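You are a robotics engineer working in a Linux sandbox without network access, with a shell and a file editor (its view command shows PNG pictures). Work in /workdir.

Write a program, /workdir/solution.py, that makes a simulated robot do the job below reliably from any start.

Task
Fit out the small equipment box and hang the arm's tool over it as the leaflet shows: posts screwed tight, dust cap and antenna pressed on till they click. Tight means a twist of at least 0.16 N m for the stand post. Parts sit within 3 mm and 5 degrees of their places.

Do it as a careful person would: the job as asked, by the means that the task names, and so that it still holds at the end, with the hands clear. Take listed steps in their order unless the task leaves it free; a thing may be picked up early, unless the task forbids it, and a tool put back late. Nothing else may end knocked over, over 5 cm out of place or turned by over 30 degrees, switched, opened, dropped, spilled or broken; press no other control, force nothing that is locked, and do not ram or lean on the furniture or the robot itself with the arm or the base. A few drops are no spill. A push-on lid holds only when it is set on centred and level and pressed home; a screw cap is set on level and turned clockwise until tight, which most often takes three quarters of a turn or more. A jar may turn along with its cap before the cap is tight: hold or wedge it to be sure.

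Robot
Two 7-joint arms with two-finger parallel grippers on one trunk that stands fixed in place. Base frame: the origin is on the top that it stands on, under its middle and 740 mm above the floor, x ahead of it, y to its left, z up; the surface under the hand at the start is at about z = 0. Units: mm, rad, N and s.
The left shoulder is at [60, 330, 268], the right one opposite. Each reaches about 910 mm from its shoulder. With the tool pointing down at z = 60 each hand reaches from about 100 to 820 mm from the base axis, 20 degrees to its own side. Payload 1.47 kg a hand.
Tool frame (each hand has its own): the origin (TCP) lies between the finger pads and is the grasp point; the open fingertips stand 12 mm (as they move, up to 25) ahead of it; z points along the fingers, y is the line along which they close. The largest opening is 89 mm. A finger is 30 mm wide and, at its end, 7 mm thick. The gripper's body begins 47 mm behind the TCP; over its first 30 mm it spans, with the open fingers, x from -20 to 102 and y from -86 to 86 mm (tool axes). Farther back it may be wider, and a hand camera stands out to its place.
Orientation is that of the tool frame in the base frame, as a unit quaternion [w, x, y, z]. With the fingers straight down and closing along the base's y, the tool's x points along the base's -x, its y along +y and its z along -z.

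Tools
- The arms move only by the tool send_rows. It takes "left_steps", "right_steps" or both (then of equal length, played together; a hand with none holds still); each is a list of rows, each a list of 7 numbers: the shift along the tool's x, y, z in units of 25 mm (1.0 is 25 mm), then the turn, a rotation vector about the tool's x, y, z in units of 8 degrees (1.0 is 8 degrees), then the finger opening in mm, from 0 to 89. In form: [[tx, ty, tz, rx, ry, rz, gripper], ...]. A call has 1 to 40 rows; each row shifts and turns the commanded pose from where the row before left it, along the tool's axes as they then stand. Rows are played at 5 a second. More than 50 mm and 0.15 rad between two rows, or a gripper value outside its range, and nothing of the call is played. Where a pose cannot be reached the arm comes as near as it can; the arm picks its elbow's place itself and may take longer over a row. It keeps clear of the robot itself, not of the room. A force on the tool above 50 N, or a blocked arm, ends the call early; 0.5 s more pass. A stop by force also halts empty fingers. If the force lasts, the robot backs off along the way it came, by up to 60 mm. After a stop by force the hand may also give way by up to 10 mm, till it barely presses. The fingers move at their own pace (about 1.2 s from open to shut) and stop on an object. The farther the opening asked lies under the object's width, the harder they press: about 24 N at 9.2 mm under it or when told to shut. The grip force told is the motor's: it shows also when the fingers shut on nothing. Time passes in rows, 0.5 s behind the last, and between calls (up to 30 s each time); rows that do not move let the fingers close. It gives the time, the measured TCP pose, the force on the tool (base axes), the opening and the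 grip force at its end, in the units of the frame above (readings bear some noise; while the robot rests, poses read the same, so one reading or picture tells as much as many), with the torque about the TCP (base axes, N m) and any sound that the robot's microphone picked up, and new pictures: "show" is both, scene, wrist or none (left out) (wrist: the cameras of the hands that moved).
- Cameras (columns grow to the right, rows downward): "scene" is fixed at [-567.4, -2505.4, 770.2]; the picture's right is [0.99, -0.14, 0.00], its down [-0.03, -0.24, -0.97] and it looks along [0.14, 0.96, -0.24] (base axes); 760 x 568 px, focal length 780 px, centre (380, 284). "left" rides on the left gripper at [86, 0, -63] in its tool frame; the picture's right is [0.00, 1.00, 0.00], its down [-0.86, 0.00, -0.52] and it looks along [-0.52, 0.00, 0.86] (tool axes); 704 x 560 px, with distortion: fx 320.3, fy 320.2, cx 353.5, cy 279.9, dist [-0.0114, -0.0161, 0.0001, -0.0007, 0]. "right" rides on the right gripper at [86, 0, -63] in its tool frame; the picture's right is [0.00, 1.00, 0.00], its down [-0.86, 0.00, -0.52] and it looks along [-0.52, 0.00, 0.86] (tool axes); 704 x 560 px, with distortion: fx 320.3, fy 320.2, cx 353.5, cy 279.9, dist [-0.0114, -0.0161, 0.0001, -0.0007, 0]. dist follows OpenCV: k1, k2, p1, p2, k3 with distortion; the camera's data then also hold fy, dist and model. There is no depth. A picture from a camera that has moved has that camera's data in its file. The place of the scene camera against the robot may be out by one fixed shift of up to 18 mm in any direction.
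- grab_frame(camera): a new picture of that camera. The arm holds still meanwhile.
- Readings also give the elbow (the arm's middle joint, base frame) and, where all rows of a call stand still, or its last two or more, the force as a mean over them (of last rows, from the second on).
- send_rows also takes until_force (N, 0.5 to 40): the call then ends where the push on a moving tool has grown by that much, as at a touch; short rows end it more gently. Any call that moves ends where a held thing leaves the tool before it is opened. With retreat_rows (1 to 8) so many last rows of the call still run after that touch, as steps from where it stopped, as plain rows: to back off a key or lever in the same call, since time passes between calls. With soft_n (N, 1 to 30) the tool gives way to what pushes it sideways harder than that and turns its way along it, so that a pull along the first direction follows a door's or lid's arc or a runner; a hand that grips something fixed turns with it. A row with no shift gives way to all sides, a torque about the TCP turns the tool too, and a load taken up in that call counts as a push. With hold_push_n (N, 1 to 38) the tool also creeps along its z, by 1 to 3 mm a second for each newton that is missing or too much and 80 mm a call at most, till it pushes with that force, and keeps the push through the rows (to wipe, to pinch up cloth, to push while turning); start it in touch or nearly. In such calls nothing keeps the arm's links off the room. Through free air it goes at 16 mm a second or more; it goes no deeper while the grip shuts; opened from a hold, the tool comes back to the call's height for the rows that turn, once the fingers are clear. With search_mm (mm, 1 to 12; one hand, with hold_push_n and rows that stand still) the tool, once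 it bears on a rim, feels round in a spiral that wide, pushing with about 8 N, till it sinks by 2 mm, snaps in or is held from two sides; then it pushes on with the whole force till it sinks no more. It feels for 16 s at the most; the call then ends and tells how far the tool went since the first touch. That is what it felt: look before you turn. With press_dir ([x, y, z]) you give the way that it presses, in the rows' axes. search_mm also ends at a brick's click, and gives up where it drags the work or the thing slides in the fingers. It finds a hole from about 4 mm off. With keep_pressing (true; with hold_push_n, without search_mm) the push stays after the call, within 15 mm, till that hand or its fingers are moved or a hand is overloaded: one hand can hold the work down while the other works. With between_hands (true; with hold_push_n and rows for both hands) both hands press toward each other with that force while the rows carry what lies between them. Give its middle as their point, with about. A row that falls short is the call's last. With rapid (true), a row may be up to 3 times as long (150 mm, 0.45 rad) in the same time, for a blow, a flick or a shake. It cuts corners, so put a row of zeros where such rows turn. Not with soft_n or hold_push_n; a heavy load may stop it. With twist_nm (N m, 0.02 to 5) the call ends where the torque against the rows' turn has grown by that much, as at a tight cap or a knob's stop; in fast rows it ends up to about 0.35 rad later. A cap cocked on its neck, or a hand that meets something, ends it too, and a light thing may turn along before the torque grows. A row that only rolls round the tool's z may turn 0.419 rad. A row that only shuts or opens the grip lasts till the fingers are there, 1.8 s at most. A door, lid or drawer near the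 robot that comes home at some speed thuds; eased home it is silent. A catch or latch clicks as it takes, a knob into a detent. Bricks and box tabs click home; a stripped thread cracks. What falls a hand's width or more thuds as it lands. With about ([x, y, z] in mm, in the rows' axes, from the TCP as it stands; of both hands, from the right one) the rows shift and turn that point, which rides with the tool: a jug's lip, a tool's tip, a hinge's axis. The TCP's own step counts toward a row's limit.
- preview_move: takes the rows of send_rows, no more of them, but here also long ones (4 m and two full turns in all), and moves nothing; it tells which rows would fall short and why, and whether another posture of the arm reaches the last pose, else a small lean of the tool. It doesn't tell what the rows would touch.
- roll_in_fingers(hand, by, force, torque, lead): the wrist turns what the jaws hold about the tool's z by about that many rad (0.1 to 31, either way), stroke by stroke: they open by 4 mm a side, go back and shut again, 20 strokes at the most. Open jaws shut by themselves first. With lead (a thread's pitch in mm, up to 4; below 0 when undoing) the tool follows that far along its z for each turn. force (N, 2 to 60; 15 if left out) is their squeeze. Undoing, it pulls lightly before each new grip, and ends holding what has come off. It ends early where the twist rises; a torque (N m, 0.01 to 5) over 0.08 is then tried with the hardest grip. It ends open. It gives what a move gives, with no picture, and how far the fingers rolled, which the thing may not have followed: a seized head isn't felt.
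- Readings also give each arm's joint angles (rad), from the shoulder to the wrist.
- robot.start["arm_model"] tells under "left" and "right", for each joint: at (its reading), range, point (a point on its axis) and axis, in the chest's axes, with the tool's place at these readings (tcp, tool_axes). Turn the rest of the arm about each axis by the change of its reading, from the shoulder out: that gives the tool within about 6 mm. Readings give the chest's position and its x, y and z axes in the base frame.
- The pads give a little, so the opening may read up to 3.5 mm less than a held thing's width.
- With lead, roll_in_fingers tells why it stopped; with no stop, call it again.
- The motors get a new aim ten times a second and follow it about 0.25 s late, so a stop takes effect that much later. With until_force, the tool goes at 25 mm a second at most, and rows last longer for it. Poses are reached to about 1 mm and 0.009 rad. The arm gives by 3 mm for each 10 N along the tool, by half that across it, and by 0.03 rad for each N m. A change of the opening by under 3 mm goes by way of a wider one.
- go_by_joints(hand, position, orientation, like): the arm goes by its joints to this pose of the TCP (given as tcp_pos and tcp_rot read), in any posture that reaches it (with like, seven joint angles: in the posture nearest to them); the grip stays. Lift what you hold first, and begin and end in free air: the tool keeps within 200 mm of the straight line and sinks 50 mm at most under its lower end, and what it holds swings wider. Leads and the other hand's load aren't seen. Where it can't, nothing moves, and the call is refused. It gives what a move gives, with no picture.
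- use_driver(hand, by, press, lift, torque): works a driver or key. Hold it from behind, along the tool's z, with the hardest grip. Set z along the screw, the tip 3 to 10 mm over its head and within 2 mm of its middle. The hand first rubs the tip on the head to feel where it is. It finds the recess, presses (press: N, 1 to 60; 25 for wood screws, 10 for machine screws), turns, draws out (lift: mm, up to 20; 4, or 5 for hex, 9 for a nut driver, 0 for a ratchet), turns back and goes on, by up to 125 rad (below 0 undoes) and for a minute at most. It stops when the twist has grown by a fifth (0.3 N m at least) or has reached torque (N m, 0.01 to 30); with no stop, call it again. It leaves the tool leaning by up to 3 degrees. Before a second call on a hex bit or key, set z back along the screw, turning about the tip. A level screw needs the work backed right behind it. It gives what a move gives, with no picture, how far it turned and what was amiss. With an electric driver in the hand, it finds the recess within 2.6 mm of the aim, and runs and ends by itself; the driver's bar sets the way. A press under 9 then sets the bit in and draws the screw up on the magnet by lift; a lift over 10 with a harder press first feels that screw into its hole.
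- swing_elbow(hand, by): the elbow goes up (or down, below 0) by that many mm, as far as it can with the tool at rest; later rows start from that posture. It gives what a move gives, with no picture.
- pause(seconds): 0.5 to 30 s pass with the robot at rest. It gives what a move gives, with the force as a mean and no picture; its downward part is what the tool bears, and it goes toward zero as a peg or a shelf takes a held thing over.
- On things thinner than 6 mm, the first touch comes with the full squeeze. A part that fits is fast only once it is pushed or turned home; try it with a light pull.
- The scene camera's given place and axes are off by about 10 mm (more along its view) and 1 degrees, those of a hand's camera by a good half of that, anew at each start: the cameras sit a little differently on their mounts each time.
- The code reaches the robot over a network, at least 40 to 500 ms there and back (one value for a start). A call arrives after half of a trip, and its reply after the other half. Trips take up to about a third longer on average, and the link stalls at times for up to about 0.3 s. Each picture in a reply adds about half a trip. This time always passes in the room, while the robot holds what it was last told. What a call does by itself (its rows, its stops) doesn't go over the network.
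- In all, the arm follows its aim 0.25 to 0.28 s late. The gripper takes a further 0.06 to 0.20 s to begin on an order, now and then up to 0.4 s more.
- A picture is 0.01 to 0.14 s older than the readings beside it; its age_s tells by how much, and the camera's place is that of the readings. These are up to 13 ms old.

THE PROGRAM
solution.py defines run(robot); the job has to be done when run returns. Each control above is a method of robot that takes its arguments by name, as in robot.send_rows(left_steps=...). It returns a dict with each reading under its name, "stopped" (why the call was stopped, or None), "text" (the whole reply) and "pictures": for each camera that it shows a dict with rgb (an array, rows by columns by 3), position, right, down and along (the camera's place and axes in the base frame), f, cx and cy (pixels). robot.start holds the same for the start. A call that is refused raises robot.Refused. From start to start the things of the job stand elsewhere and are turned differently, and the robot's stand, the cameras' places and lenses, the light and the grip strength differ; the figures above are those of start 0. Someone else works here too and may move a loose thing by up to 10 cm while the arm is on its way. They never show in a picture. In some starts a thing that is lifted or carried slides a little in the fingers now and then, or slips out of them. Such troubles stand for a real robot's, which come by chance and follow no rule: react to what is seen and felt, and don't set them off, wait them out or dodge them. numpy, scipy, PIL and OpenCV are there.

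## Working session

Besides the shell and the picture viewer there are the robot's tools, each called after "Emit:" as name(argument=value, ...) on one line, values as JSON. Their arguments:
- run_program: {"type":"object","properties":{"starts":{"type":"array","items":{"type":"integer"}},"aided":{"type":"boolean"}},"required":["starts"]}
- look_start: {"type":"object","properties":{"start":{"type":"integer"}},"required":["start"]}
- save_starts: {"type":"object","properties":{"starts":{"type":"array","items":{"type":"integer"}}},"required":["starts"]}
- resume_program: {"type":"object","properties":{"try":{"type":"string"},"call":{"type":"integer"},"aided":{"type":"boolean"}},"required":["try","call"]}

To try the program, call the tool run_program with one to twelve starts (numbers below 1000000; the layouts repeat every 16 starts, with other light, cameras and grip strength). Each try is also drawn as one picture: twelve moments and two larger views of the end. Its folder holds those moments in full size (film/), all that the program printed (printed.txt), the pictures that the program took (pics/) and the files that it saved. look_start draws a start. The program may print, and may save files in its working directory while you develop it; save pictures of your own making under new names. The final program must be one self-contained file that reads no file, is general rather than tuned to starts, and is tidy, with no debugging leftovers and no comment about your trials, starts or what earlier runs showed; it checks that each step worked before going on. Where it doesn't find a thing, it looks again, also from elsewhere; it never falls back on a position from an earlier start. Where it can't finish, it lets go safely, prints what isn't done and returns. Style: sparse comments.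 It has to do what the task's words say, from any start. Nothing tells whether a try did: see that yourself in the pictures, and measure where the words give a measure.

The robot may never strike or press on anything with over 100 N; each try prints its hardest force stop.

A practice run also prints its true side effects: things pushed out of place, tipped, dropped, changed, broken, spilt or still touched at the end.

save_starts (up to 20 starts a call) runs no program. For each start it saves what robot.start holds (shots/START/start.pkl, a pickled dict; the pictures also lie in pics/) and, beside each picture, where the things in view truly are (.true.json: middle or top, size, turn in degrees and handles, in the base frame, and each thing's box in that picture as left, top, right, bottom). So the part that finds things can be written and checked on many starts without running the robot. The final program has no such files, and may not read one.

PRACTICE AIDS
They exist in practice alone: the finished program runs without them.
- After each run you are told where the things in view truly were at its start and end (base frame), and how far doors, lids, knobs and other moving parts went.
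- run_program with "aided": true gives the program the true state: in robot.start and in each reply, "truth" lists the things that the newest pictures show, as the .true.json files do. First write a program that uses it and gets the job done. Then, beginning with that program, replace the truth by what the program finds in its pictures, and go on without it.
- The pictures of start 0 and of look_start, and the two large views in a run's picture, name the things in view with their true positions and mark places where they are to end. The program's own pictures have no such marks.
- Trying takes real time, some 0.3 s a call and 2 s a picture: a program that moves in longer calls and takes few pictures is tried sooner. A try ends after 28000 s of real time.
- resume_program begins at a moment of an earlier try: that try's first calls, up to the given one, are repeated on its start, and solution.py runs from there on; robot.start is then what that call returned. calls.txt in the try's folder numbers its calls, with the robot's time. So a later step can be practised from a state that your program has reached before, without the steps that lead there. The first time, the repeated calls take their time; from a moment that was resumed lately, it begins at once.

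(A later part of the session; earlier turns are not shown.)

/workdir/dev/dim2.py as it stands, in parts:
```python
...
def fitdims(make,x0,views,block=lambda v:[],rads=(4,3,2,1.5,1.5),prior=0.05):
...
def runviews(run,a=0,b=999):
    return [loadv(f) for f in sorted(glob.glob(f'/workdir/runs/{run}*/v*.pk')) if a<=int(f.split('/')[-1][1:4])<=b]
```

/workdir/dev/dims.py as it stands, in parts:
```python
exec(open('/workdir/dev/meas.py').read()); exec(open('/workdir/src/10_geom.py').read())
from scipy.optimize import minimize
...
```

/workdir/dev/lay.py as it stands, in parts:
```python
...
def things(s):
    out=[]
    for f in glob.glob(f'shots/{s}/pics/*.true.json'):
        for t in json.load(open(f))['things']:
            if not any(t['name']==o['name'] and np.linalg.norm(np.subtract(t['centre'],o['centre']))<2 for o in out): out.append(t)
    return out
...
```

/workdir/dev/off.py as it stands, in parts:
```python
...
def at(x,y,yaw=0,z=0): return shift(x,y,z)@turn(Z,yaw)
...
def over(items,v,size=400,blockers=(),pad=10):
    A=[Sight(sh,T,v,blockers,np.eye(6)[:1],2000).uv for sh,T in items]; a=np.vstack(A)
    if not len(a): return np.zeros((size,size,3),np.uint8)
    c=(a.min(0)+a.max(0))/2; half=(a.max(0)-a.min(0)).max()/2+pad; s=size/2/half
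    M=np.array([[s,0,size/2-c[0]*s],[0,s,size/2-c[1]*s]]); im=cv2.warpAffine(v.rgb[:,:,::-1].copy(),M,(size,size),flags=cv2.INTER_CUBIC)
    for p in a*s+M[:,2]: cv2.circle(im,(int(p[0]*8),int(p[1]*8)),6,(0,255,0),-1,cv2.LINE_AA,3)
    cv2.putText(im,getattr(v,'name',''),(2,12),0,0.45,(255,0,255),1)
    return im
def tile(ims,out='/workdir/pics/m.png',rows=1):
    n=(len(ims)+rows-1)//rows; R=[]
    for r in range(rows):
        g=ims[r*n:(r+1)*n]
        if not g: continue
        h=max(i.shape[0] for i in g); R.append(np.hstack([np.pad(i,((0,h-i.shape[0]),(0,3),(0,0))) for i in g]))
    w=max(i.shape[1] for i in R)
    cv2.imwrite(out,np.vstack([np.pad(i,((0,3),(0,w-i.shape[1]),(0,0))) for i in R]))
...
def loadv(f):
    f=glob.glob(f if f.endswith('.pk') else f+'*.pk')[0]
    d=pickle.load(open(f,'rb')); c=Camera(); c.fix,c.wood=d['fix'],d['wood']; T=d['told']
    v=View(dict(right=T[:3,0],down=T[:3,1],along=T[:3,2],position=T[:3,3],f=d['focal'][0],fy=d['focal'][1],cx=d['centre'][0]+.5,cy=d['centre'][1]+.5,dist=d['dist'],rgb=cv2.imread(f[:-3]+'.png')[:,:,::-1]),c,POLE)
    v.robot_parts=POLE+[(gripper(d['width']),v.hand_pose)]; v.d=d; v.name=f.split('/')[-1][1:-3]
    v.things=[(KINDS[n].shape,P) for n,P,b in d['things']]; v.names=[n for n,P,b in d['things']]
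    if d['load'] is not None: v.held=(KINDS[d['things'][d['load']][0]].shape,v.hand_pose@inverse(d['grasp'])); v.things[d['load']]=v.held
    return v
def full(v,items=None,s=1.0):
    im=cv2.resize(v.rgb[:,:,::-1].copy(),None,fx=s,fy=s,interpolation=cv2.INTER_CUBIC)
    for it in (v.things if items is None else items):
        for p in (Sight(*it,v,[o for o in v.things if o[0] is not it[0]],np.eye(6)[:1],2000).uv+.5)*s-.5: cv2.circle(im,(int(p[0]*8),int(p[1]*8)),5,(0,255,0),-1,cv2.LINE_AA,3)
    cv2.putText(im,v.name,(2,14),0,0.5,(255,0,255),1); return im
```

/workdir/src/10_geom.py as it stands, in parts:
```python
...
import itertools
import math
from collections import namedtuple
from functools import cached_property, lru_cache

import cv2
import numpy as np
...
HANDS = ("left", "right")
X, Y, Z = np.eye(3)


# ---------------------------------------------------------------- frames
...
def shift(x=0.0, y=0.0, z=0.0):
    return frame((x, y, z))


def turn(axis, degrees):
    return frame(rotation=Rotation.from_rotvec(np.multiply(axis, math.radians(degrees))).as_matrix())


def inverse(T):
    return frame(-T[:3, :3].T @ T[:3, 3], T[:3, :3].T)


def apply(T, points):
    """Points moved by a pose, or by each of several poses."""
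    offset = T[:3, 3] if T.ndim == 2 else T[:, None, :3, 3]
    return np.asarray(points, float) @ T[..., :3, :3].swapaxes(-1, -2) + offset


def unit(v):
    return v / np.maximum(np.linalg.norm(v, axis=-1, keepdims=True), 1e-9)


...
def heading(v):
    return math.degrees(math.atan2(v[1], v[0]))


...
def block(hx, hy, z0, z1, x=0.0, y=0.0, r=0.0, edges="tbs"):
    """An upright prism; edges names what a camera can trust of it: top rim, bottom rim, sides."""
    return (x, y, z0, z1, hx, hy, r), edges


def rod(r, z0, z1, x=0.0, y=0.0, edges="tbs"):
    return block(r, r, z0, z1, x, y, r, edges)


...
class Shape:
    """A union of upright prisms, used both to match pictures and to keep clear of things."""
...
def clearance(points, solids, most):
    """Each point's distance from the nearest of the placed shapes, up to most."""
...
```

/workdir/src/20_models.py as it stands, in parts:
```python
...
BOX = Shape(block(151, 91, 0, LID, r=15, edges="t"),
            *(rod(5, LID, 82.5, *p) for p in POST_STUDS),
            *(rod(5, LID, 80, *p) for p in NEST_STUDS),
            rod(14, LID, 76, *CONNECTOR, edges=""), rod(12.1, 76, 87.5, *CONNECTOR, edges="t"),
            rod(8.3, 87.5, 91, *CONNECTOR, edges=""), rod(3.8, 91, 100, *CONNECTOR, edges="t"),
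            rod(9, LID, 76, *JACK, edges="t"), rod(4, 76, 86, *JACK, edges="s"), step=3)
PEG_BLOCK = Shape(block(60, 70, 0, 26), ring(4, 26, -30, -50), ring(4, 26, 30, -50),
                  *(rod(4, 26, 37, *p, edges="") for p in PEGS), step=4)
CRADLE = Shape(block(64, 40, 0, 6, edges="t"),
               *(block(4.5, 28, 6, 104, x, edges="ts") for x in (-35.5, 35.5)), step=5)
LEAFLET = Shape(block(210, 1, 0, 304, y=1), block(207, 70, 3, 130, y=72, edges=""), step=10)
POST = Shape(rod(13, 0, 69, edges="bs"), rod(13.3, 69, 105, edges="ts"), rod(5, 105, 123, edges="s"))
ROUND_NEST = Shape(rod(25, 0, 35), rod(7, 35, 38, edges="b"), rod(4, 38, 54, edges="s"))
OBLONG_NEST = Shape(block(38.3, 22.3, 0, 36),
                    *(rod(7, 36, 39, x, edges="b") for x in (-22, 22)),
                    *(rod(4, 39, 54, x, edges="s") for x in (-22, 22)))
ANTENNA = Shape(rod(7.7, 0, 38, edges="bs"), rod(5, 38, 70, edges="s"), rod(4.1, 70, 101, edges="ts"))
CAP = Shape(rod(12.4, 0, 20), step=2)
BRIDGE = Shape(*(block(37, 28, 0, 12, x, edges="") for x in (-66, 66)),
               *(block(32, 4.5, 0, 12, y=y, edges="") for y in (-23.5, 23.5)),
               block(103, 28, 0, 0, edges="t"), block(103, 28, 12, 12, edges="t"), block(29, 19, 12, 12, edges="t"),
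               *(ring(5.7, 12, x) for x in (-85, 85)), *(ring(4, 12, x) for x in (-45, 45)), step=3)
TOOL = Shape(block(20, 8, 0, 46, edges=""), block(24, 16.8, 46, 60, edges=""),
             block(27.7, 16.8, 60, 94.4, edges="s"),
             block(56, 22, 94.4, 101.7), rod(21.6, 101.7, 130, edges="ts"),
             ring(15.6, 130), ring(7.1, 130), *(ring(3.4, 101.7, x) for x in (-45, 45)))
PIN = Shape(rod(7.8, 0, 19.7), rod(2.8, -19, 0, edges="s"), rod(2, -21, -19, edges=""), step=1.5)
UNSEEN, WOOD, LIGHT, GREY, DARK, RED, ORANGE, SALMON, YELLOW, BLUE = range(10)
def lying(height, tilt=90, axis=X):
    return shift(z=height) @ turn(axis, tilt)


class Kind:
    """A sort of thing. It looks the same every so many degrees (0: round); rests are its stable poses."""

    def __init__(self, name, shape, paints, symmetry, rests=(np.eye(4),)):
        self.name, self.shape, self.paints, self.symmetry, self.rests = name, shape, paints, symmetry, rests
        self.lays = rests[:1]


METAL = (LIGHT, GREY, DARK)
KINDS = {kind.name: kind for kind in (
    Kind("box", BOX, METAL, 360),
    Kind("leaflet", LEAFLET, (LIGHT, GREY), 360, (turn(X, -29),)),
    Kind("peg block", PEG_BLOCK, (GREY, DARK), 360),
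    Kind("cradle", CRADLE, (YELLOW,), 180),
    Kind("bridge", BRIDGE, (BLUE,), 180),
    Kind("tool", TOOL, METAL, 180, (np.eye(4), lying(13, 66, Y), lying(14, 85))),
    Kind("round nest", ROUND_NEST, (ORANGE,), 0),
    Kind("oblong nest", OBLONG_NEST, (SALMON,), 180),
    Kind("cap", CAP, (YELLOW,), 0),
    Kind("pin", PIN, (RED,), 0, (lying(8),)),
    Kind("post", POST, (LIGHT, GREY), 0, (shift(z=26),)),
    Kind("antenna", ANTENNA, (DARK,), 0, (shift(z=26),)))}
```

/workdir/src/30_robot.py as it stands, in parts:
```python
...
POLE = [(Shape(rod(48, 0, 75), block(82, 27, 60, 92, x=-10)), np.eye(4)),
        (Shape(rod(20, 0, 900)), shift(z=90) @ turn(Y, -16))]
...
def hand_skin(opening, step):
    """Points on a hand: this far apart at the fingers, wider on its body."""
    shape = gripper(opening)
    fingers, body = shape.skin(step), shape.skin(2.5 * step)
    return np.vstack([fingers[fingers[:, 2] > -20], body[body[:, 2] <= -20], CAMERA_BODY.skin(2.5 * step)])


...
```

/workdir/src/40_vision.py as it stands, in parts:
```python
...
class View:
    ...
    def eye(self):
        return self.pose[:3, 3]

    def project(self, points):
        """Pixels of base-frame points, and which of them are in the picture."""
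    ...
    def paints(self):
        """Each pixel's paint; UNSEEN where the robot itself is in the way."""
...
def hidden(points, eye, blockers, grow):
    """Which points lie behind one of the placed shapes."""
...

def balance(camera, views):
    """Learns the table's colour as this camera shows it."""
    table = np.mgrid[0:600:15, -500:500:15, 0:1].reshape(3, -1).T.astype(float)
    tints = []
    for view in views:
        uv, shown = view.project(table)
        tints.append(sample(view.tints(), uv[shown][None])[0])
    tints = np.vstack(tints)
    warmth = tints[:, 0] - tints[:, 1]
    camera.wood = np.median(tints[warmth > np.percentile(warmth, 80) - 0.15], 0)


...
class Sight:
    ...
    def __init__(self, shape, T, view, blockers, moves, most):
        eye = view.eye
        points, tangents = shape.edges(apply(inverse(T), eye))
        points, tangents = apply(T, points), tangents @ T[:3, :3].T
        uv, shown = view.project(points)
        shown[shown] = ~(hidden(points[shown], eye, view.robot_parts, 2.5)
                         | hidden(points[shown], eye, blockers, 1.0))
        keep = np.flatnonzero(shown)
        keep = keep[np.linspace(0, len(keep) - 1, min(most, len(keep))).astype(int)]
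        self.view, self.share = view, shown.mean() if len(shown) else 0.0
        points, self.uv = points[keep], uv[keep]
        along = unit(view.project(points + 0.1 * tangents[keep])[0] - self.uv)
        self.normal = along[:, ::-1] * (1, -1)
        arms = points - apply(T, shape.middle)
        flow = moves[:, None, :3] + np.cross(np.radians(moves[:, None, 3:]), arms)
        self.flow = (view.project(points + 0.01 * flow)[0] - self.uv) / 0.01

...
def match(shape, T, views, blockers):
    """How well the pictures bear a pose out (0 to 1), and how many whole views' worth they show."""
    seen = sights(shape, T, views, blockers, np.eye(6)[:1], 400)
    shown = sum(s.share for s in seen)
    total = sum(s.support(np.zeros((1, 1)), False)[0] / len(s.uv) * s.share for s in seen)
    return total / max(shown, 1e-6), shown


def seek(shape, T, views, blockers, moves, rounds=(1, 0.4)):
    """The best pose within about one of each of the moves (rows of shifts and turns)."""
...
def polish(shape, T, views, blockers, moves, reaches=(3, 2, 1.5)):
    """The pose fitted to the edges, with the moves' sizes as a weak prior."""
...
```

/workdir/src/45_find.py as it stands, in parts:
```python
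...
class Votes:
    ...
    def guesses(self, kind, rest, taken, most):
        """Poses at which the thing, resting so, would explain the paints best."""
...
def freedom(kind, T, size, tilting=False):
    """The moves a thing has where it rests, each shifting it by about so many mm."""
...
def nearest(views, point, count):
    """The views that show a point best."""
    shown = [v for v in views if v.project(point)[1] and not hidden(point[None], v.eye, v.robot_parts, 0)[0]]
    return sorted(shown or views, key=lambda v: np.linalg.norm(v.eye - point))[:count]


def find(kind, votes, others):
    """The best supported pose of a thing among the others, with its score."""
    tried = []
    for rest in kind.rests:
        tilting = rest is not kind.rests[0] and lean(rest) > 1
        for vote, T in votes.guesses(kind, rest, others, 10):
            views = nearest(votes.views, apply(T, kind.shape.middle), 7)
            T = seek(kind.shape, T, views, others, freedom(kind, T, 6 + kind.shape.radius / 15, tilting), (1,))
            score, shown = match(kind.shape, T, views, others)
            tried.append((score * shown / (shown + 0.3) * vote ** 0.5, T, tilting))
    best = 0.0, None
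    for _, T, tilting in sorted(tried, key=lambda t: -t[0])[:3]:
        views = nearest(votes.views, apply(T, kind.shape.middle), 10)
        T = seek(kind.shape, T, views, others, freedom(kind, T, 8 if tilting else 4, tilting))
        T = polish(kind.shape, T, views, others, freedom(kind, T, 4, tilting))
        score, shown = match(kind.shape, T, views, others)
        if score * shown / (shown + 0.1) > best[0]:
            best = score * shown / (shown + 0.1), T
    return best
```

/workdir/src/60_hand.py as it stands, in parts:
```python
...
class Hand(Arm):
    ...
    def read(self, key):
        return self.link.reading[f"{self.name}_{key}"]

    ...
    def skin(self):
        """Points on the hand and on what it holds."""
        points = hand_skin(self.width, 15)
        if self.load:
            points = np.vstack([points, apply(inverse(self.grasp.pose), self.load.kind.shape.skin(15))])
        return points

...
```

```bash
cd /workdir && cp -r src /tmp/src_bak1 && python - <<'E'
def sub(f,a,b):
    s=open(f).read(); assert s.count(a)==1,(f,a,s.count(a)); open(f,'w').write(s.replace(a,b))
sub('src/10_geom.py','import math\n','import math\nimport re\n')
m='src/20_models.py'
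sub(m,'rod(13.3, 69, 105, edges="ts"), rod(5, 105, 123, edges="s"))','rod(13.3, 69, 105.5, edges="ts"), rod(5, 105.5, 123, edges="s"))')
sub(m,'''    """A sort of thing. It looks the same every so many degrees (0: round); rests are its stable poses."""

    def __init__(self, name, shape, paints, symmetry, rests=(np.eye(4),)):
        self.name, self.shape, self.paints, self.symmetry, self.rests = name, shape, paints, symmetry, rests
        self.lays = rests[:1]
''','''    """A sort of thing. It looks the same every so many degrees (0: round), and lies in other ways after a fall."""

    def __init__(self, name, shape, paints, symmetry, rest=np.eye(4), falls=()):
        self.name, self.shape, self.paints, self.symmetry = name, shape, paints, symmetry
        self.rest, self.falls = rest, falls
''')
s=open(m).read(); a=s.index('KINDS = {')
open(m,'w').write(s[:a]+'''KINDS = {kind.name: kind for kind in (
    Kind("box", BOX, METAL, 360),
    Kind("leaflet", LEAFLET, (LIGHT, GREY), 360, turn(X, -29)),
    Kind("peg block", PEG_BLOCK, (GREY, DARK), 360),
    Kind("cradle", CRADLE, (YELLOW,), 180),
    Kind("post", POST, (LIGHT, GREY), 0, falls=[lying(13.2)]),
    Kind("antenna", ANTENNA, (DARK,), 0, falls=[lying(8.3, 92)]),
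    Kind("bridge", BRIDGE, (BLUE,), 180),
    Kind("tool", TOOL, METAL, 180, falls=[lying(13, 66, Y), lying(14, 85)]),
    Kind("round nest", ROUND_NEST, (ORANGE,), 0, falls=[lying(25), lying(42.7, 138)]),
    Kind("oblong nest", OBLONG_NEST, (SALMON,), 180, falls=[lying(22.3), lying(38.3, 90, Y), lying(41, 134)]),
    Kind("cap", CAP, (YELLOW,), 0, falls=[lying(12.4)]),
    Kind("pin", PIN, (RED,), 0, lying(8)))}
''')
v='src/40_vision.py'
sub(v,'''def balance(camera, views):''','''def screened(points, eye, blockers):
    """Which points lie behind or at the very edge of placed shapes, not counting those that they rest on."""
    return hidden(points + 4 * unit(eye - points), eye, blockers, 1.0)


class Group:
    """Placed shapes that are matched to pictures as one."""

    def __init__(self, parts):
        self.parts, self.middle = parts, parts[0][0].middle

    def edges(self, eye):
        found = []
        for i, (shape, T) in enumerate(self.parts):
            points, tangents = shape.edges(apply(inverse(T), eye))
            points = apply(T, points)
            seen = ~screened(points, eye, self.parts[:i] + self.parts[i + 1:])
            found.append(np.c_[points, tangents @ T[:3, :3].T][seen])
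        return np.hsplit(np.vstack(found), 2)


def balance(camera, views):''')
sub(v,'''        shown[shown] = ~(hidden(points[shown], eye, view.robot_parts, 2.5)
                         | hidden(points[shown], eye, blockers, 1.0))''','''        shown[shown] = ~(hidden(points[shown], eye, view.robot_parts, 2.5) | screened(points[shown], eye, blockers))''')
f='src/45_find.py'
s=open(f).read(); a=s.index('def find(')
open(f,'w').write(s[:a]+'''def settle(kind, T, views, others, size, tilting=False):
    """The best supported pose within about so many mm of this one, with its score."""
    views = nearest(views, apply(T, kind.shape.middle), 10)
    T = seek(kind.shape, T, views, others, freedom(kind, T, size, tilting))
    T = polish(kind.shape, T, views, others, freedom(kind, T, min(size, 4), tilting))
    score, shown = match(kind.shape, T, views, others)
    return score * shown / (shown + 0.1), T


def find(kind, rest, votes, others, tilting=False):
    """The best supported pose of a thing that rests so among the others, with its score."""
    tried = []
    for vote, T in votes.guesses(kind, rest, others, 10):
        views = nearest(votes.views, apply(T, kind.shape.middle), 7)
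        T = seek(kind.shape, T, views, others, freedom(kind, T, 6 + kind.shape.radius / 15, tilting), (1,))
        score, shown = match(kind.shape, T, views, others)
        tried.append((score * shown / (shown + 0.3) * vote ** 0.5, T))
    tried.sort(key=first, reverse=True)
    return max((settle(kind, T, votes.views, others, 8 if tilting else 4, tilting) for _, T in tried[:3]),
               key=first, default=(0.0, None))
''')
sub('src/10_geom.py','from functools import cached_property, lru_cache\n','from functools import cached_property, lru_cache\nfrom operator import itemgetter\n')
sub('src/10_geom.py','X, Y, Z = np.eye(3)\n','X, Y, Z = np.eye(3)\nfirst = itemgetter(0)\n')
E
cat dev/tfind.py dev/tplan.py dev/tpins.py; ls runs/011_start25 | head -30
```

```text
exec(open('/workdir/dev/off.py').read())
BASES=[(Shape(rod(63,0,12),rod(46,0,300)),shift(60,s*330)) for s in (1,-1)]
NM={'peg block':'block','round nest':'round','oblong nest':'oblong'}
for run in [RUNS[int(a)] for a in sys.argv[1:]]:
    V,truth=loadviews(run); things=[truepose(t) for t in truth]
    views=[v for n,v in V.items() if n[1]=='0']
    for c in 'LR':
        vs=[v for v in views if v.name[0]==c]
        if vs: balance(vs[0].camera,vs)
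    t0=time.time(); votes=Votes(views); others=BASES+POLE; out=[]
    for name in ['box','leaflet','peg block','cradle','bridge','tool','round nest','oblong nest','cap','pin','pin','post','post','antenna']:
        k=KINDS[name]; t=time.time(); s,T=find(k,votes,others)
        if T is None: out.append(f'{name} NONE'); continue
        others=others+[(k.shape,T)]
        G=[P for n,P in things if n==NM.get(name,name)] or [T]; P=min(G,key=lambda P:np.linalg.norm(apply(P,k.shape.middle)-apply(T,k.shape.middle)))
        e=np.linalg.norm(apply(P,k.shape.middle)-apply(T,k.shape.middle))
        a=min(gap(P@turn(Z,y),T)[1] for y in range(0,360,k.symmetry)) if k.symmetry else math.degrees(math.acos(min(1,P[:3,2]@T[:3,2])))
        out.append(f"{'!!' if e>2 or a>4 else ''}{name[:4]} {s:.2f} {e:.1f}/{a:.0f}")
    print(run[-2:],' | '.join(out),round(time.time()-t0))
exec(open('/workdir/dev/off.py').read())
import sys; sys.path.insert(0,'/workdir/dev')
import lay; ONLY=os.environ.get('ONLY','')
def setup(run):
    V,truth=loadviews(run); truth+=[t for t in lay.things(int(run[-2:])%16) if not any(o['name']==t['name'] and np.linalg.norm(np.subtract(t['centre'],o['centre']))<35 for o in truth)]; st=pickle.load(open(run+'/start.pk','rb'))
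    hands=[Arm(st,h) for h in HANDS]
    for h,s in zip(hands,(1,-1)):
        q,c=h.postures((shift(390,520*s,400)@turn(Z,120*s)@DOWN)[None]); h.parked=h.joints=q[0,c[0].argmin()]; h.load=None; h.doubt=lambda T:0; h.skin=hand_skin(40,15)
    b=Bench(hands); seen=set()
    for t in truth:
        n,T=truepose(t)
        if n=='leaflet' and n in seen: continue
        seen.add(n); b.things.append(Thing(n,KINDS[KN.get(n,n)],T))
    return b
if __name__=='__main__':
  for i in sys.argv[1:]:
    b=setup(RUNS[int(i)]); G=lambda n:[t for t in b.things if t.name==n]; box=G('box')[0].pose; out=[]; t0=time.time()
    steps=[(G('post')[0],(-85,36,70),13),(G('post')[1],(85,36,70),13),(G('round')[0],(-98,-50,70),10),(G('oblong')[0],(88,-50,70),10),(G('antenna')[0],(132.5,70,76),10),(G('cap')[0],(-10,-60,89),11),(G('bridge')[0],(0,36,175),18),(G('tool')[0],(0,36,92.6),95)]+[(p,(x,36,194.3),21) for p,x in zip(G('pin'),(-45,45))]
    for th,g,entry in steps:
      goal=box@shift(*g)
      for k in range(3 if ONLY in th.name else 0):
        t=time.time(); p=b.next_move(th,goal,entry+45)
        if not p: out.append(f'!!{th.name} NONE {th.middle.round()} {time.time()-t:.0f}s')
        else:
            a,c=p[:2]; h=a.hand; tp=time.time()-t; t=time.time()
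            h.skin=hand_skin(a.grasp.opening,15); r1=b.route(h,a.behind)
            h.joints=a.above; h.load=th; h.skin=np.vstack([hand_skin(a.grasp.width,15),apply(inverse(a.grasp.pose),th.kind.shape.skin(15))]); r2=b.route(h,c.above)
            h.load=None; h.joints=h.parked
            out.append(f"{th.name[:4]} {h.name[0]} t{180-lean(a.grasp.pose):.0f} {a.grasp.cost:.0f}+{a.cost:.0f}+{c.cost:.0f} r{len(r1) if r1 else '!!'},{len(r2) if r2 else '!!'}"+(' flip' if min(a.at[5],c.at[5])<0 else '')+(f' {tp:.0f}s/{time.time()-t:.0f}s' if tp>3 or time.time()-t>3 else ''))
        if not p or p.goal is goal: break
        th.put(p.goal); out[-1]+=f' VIA {p.goal[:2,3]}'
      th.put(goal)
    print(i,' | '.join(out),f'{time.time()-t0:.0f}s',flush=True)
__name__='x'
exec(open('/workdir/dev/tplan.py').read())
def desc(b,th,p):
    if not p: return 'NONE'
    a,c=p[:2]; h=a.hand
    h.skin=hand_skin(a.grasp.opening,15); r1=b.route(h,a.behind)
    h.joints=a.above; h.load=th; h.skin=np.vstack([hand_skin(a.grasp.width,15),apply(inverse(a.grasp.pose),th.kind.shape.skin(15))]); r2=b.route(h,c.above)
    h.load=None; h.joints=h.parked
    return f"{h.name[0]} t{180-lean(a.grasp.pose):.0f} w{a.grasp.width} {a.grasp.cost:.0f}+{a.cost:.0f}+{c.cost:.0f} r{len(r1) if r1 else '!!'},{len(r2) if r2 else '!!'}"+(' flip' if min(a.at[5],c.at[5])<0 else '')+f' ->{p.goal[:2,3].round()}'
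for i in sys.argv[1:]:
    b=setup(RUNS[int(i)]); f=setup(RUNS[int(i)]); G=lambda n:[t for t in f.things if t.name==n]; box=G('box')[0].pose
    for th,g in [(G('post')[0],(-85,36,70)),(G('post')[1],(85,36,70)),(G('round')[0],(-98,-50,70)),(G('oblong')[0],(88,-50,70)),(G('antenna')[0],(132.5,70,76)),(G('cap')[0],(-10,-60,89)),(G('bridge')[0],(0,36,175)),(G('tool')[0],(0,36,92.6))]: th.put(box@shift(*g))
    pins=[t for t in b.things if t.name=='pin']; f.things=[t for t in f.things if t.name!='pin']+pins
    for th,x in zip(pins,(-45,45)):
        t=time.time(); goal=box@shift(x,36,194.3); d=f.plan(th,th.pose,goal,66,30)
        if d and d.cost<12: continue
        print(i,th.middle.round(),'direct',desc(f,th,d),'| early',desc(b,th,b.relay(th,goal,66,50,f)),'| late',desc(f,th,f.relay(th,goal,66,50,f)),f'{time.time()-t:.0f}s',flush=True)
L00.pkl
L00.png
L01.pkl
L01.png
L02.pkl
L02.png
L03.pkl
L03.png
L04.pkl
L04.png
L05.pkl
L05.png
L06.pkl
L06.png
calls.txt
film.png
fix.npy
printed.txt
solution.py
start.pk
```

```bash
cd /workdir && cat > /tmp/a.py <<'E'
exec(open('/workdir/dev/dim2.py').read())
rng=np.random.default_rng(0); R={}
def ev(shape,T,v,others):
    s,shown=match(shape,T,[v],others)
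    p=apply(T,shape.middle+(shape.skin(shape.radius/6)-shape.middle)*0.8); uv,k=v.project(p); k[k]=~hidden(p[k],v.eye,others,3)
    pa=v.paints[tuple(np.rint(uv[k]).astype(int).T[::-1])]; pa=pa[pa!=UNSEEN]
    return s,shown,shape.radius*320/np.linalg.norm(apply(T,shape.middle)-v.eye),(pa==WOOD).mean() if len(pa) else 0,len(pa)/len(p)
t=time.time()
for v in runviews('015')+runviews('013',15):
    for i,(n,(sh,T)) in enumerate(zip(v.names,v.things)):
        if i==v.d['load'] or v.d['things'][i][2] is not None: continue
        others=[o for j,o in enumerate(v.things) if j!=i]+POLE
        a=rng.uniform(0,6.3); d=rng.uniform(20,100); M=shift(d*math.cos(a),d*math.sin(a))
        e=ev(sh,T,v,others)
        if e[1]>0.25: R.setdefault(n,[[],[]])[0].append(e+(int(v.name[:3]),))
        e=ev(sh,M@T,v,others)
        if e[1]>0.25: R.setdefault(n,[[],[]])[1].append(e)
print(time.time()-t)
for n,(a,b) in R.items():
    a=np.array(a); b=np.array(b); o=a[np.argsort(a[:,0])[:3]]
    print(n,len(a),'true score pct',np.percentile(a[:,0],(0,10,50)),'wood max',np.percentile(a[:,3],(90,100)),'| moved score',np.percentile(b[:,0],(50,90,100)),'wood',np.percentile(b[:,3],(10,50)),'| worst',*[r[[0,1,2,3,5]] for r in o])
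E
python /tmp/a.py
```

```text
56.86122798919678
peg block 33 true score pct [0.49 0.77 0.81] wood max [0. 0.] | moved score [-0.01  0.05  0.12] wood [0.03 0.32] | worst [  0.49   0.38 145.99   0.     5.  ] [ 0.73  0.28 66.96  0.   21.  ] [ 0.74  0.66 74.02  0.   19.  ]
antenna 22 true score pct [0.61 0.69 0.74] wood max [0.   0.02] | moved score [-0.03  0.12  0.29] wood [0.   0.37] | worst [ 0.61  1.   43.58  0.    9.  ] [ 0.67  1.   50.33  0.   20.  ] [ 0.69  1.   50.43  0.   16.  ]
round nest 16 true score pct [0.71 0.73 0.74] wood max [0.02 0.02] | moved score [-0.    0.04  0.06] wood [0.56 0.84] | worst [ 0.71  1.   78.47  0.    1.  ] [ 0.72  1.   38.84  0.01 20.  ] [ 0.73  1.   38.88  0.02 24.  ]
pin 56 true score pct [0.41 0.49 0.56] wood max [0.01 0.18] | moved score [0.   0.04 0.1 ] wood [0.4 1. ] | worst [ 0.41  0.57 12.51  0.18  8.  ] [ 0.42  1.   14.66  0.    9.  ] [ 0.47  1.   12.44  0.   25.  ]
box 34 true score pct [0.5  0.55 0.66] wood max [0.02 0.03] | moved score [0.   0.06 0.1 ] wood [0.   0.04] | worst [  0.5    0.34 214.7    0.    15.  ] [  0.53   0.31 109.33   0.02   7.  ] [ 0.53  0.42 91.73  0.    9.  ]
bridge 15 true score pct [0.81 0.82 0.83] wood max [0.02 0.02] | moved score [-0.02  0.14  0.2 ] wood [0.28 0.38] | worst [  0.81   1.   197.02   0.01  27.  ] [ 0.82  0.57 67.31  0.   18.  ] [ 0.82  1.   89.18  0.   24.  ]
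cap 9 true score pct [0.67 0.74 0.81] wood max [0.01 0.03] | moved score [0.01 0.03 0.22] wood [0.6  0.99] | worst [0.67 1.   6.88 0.03 9.  ] [ 0.76  1.   36.83  0.   18.  ] [ 0.76  1.   18.08  0.    3.  ]
cradle 13 true score pct [0.23 0.26 0.48] wood max [0.08 0.09] | moved score [0.02 0.15 0.22] wood [0.14 0.6 ] | worst [  0.23   0.57 161.41   0.    22.  ] [  0.24   0.56 161.78   0.    27.  ] [ 0.34  0.76 73.29  0.04 31.  ]
oblong nest 13 true score pct [0.1  0.14 0.57] wood max [0.05 0.08] | moved score [-0.    0.02  0.05] wood [0.36 0.73] | worst [ 0.1   1.   48.25  0.08  7.  ] [ 0.13  1.   47.77  0.02  9.  ] [ 0.15  1.   47.67  0.04  8.  ]
leaflet 9 true score pct [0.35 0.38 0.43] wood max [0.01 0.01] | moved score [0.04 0.13 0.18] wood [0.   0.01] | worst [  0.35   0.3  240.01   0.    34.  ] [  0.39   0.33 210.3    0.    32.  ] [  0.39   0.31 227.56   0.    33.  ]
tool 17 true score pct [0.32 0.48 0.64] wood max [0.06 0.14] | moved score [0.02 0.06 0.07] wood [0.03 0.39] | worst [ 0.32  0.36 44.12  0.03 14.  ] [  0.47   0.26 124.47   0.02  18.  ] [ 0.48  0.28 48.16  0.04 15.  ]
```

```bash
cd /workdir && cat > /tmp/a.py <<'E'
exec(open('/workdir/dev/dim2.py').read())
v=loadv('runs/015_start1/v022'); i=v.names.index('cradle')
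A=v.d['aim']; print(A[:3,3], heading(A[:3,0]))
for z,p in ((46,(343.3,153.7)),(46,(345,152.9)),(22.5,(345.7,152.2)),(60,(345,152.9))):
    T=A.copy(); T[:3,3]=(*p,z); pts=hand_skin(66,2); c=clearance(apply(T,pts),[v.things[i]],30); print(z,c.min().round(1),pts[c.argmin()], clearance(apply(T,pts),[t for j,t in enumerate(v.things) if j!=i],30).min())
tile([full(v,s=1.2),over([v.things[i]],loadv('runs/015_start1/v024'),size=600),over([v.things[i]],loadv('runs/015_start1/v031'),size=600)])
E
python /tmp/a.py
```

```text
[345.13 152.95 104.17] -2.244077260920521
46 3.3 [-13.   -73.   -32.51] 15.143091659196159
46 4.2 [-13.   -73.   -32.51] 15.331356987602966
22.5 4.9 [-13.   -73.   -32.51] 4.270980696749376
60 4.2 [-13.   -73.   -32.51] 28.937942851635203
```

View /workdir/pics/m.png

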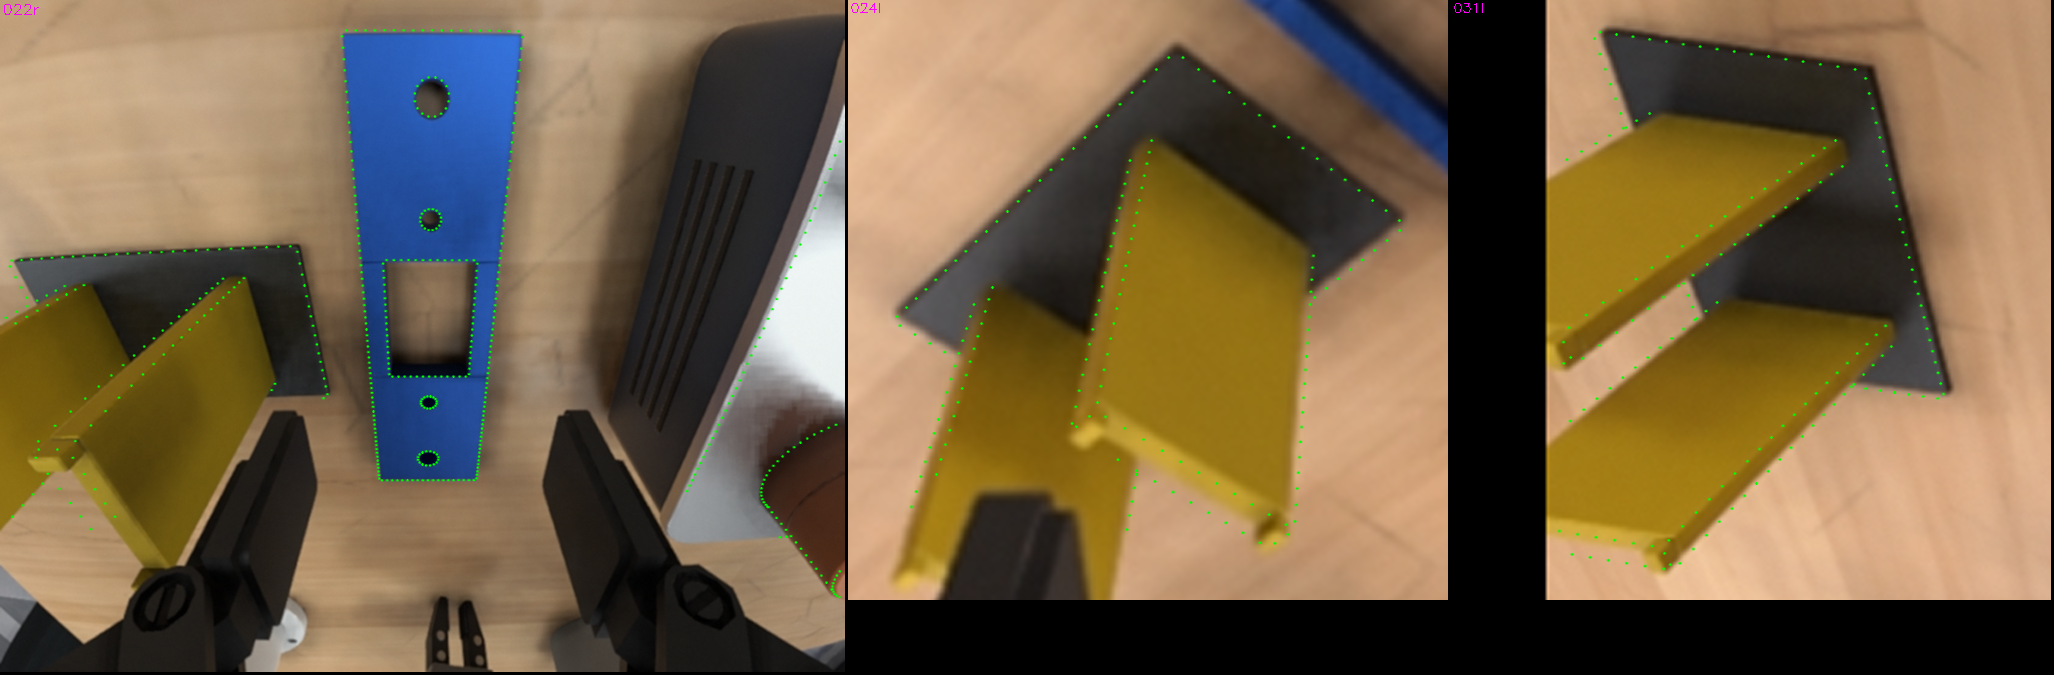

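```bash
cd /workdir && cat > /tmp/a.py <<'E'
exec(open('/workdir/dev/dim2.py').read())
V=[loadv('runs/015_start1/v%03d'%n) for n in (18,22,23,24,25,26,27,31,32,36)]; i=V[0].names.index('cradle'); C=V[0].things[i][1]
def make(v,bx,by,ba,hx,hy,h,px,pt,pw,ph):
    return [(Shape(block(hx,hy,0,h,edges="t"),*(block(pt,pw,h,ph,x,edges="ts") for x in (-px,px)),step=3),C@at(bx,by,ba))]
f=fitdims(make,dict(bx=0,by=0,ba=0,hx=64,hy=40,h=6,px=36,pt=3.5,pw=28,ph=100),V,lambda v:[t for j,t in enumerate(v.things) if j!=i],rads=(5,4,3,2,1.5))
tile([over(f(v),v,size=420) for v in V[:4]+V[5:9]],rows=2)
E
python /tmp/a.py
```

```text
{'bx': 0.14, 'by': 0.44, 'ba': -0.02, 'hx': 64.58, 'hy': 40.18, 'h': 2.35, 'px': 35.01, 'pt': 3.73, 'pw': 27.78, 'ph': 99.97} med 0.33
```

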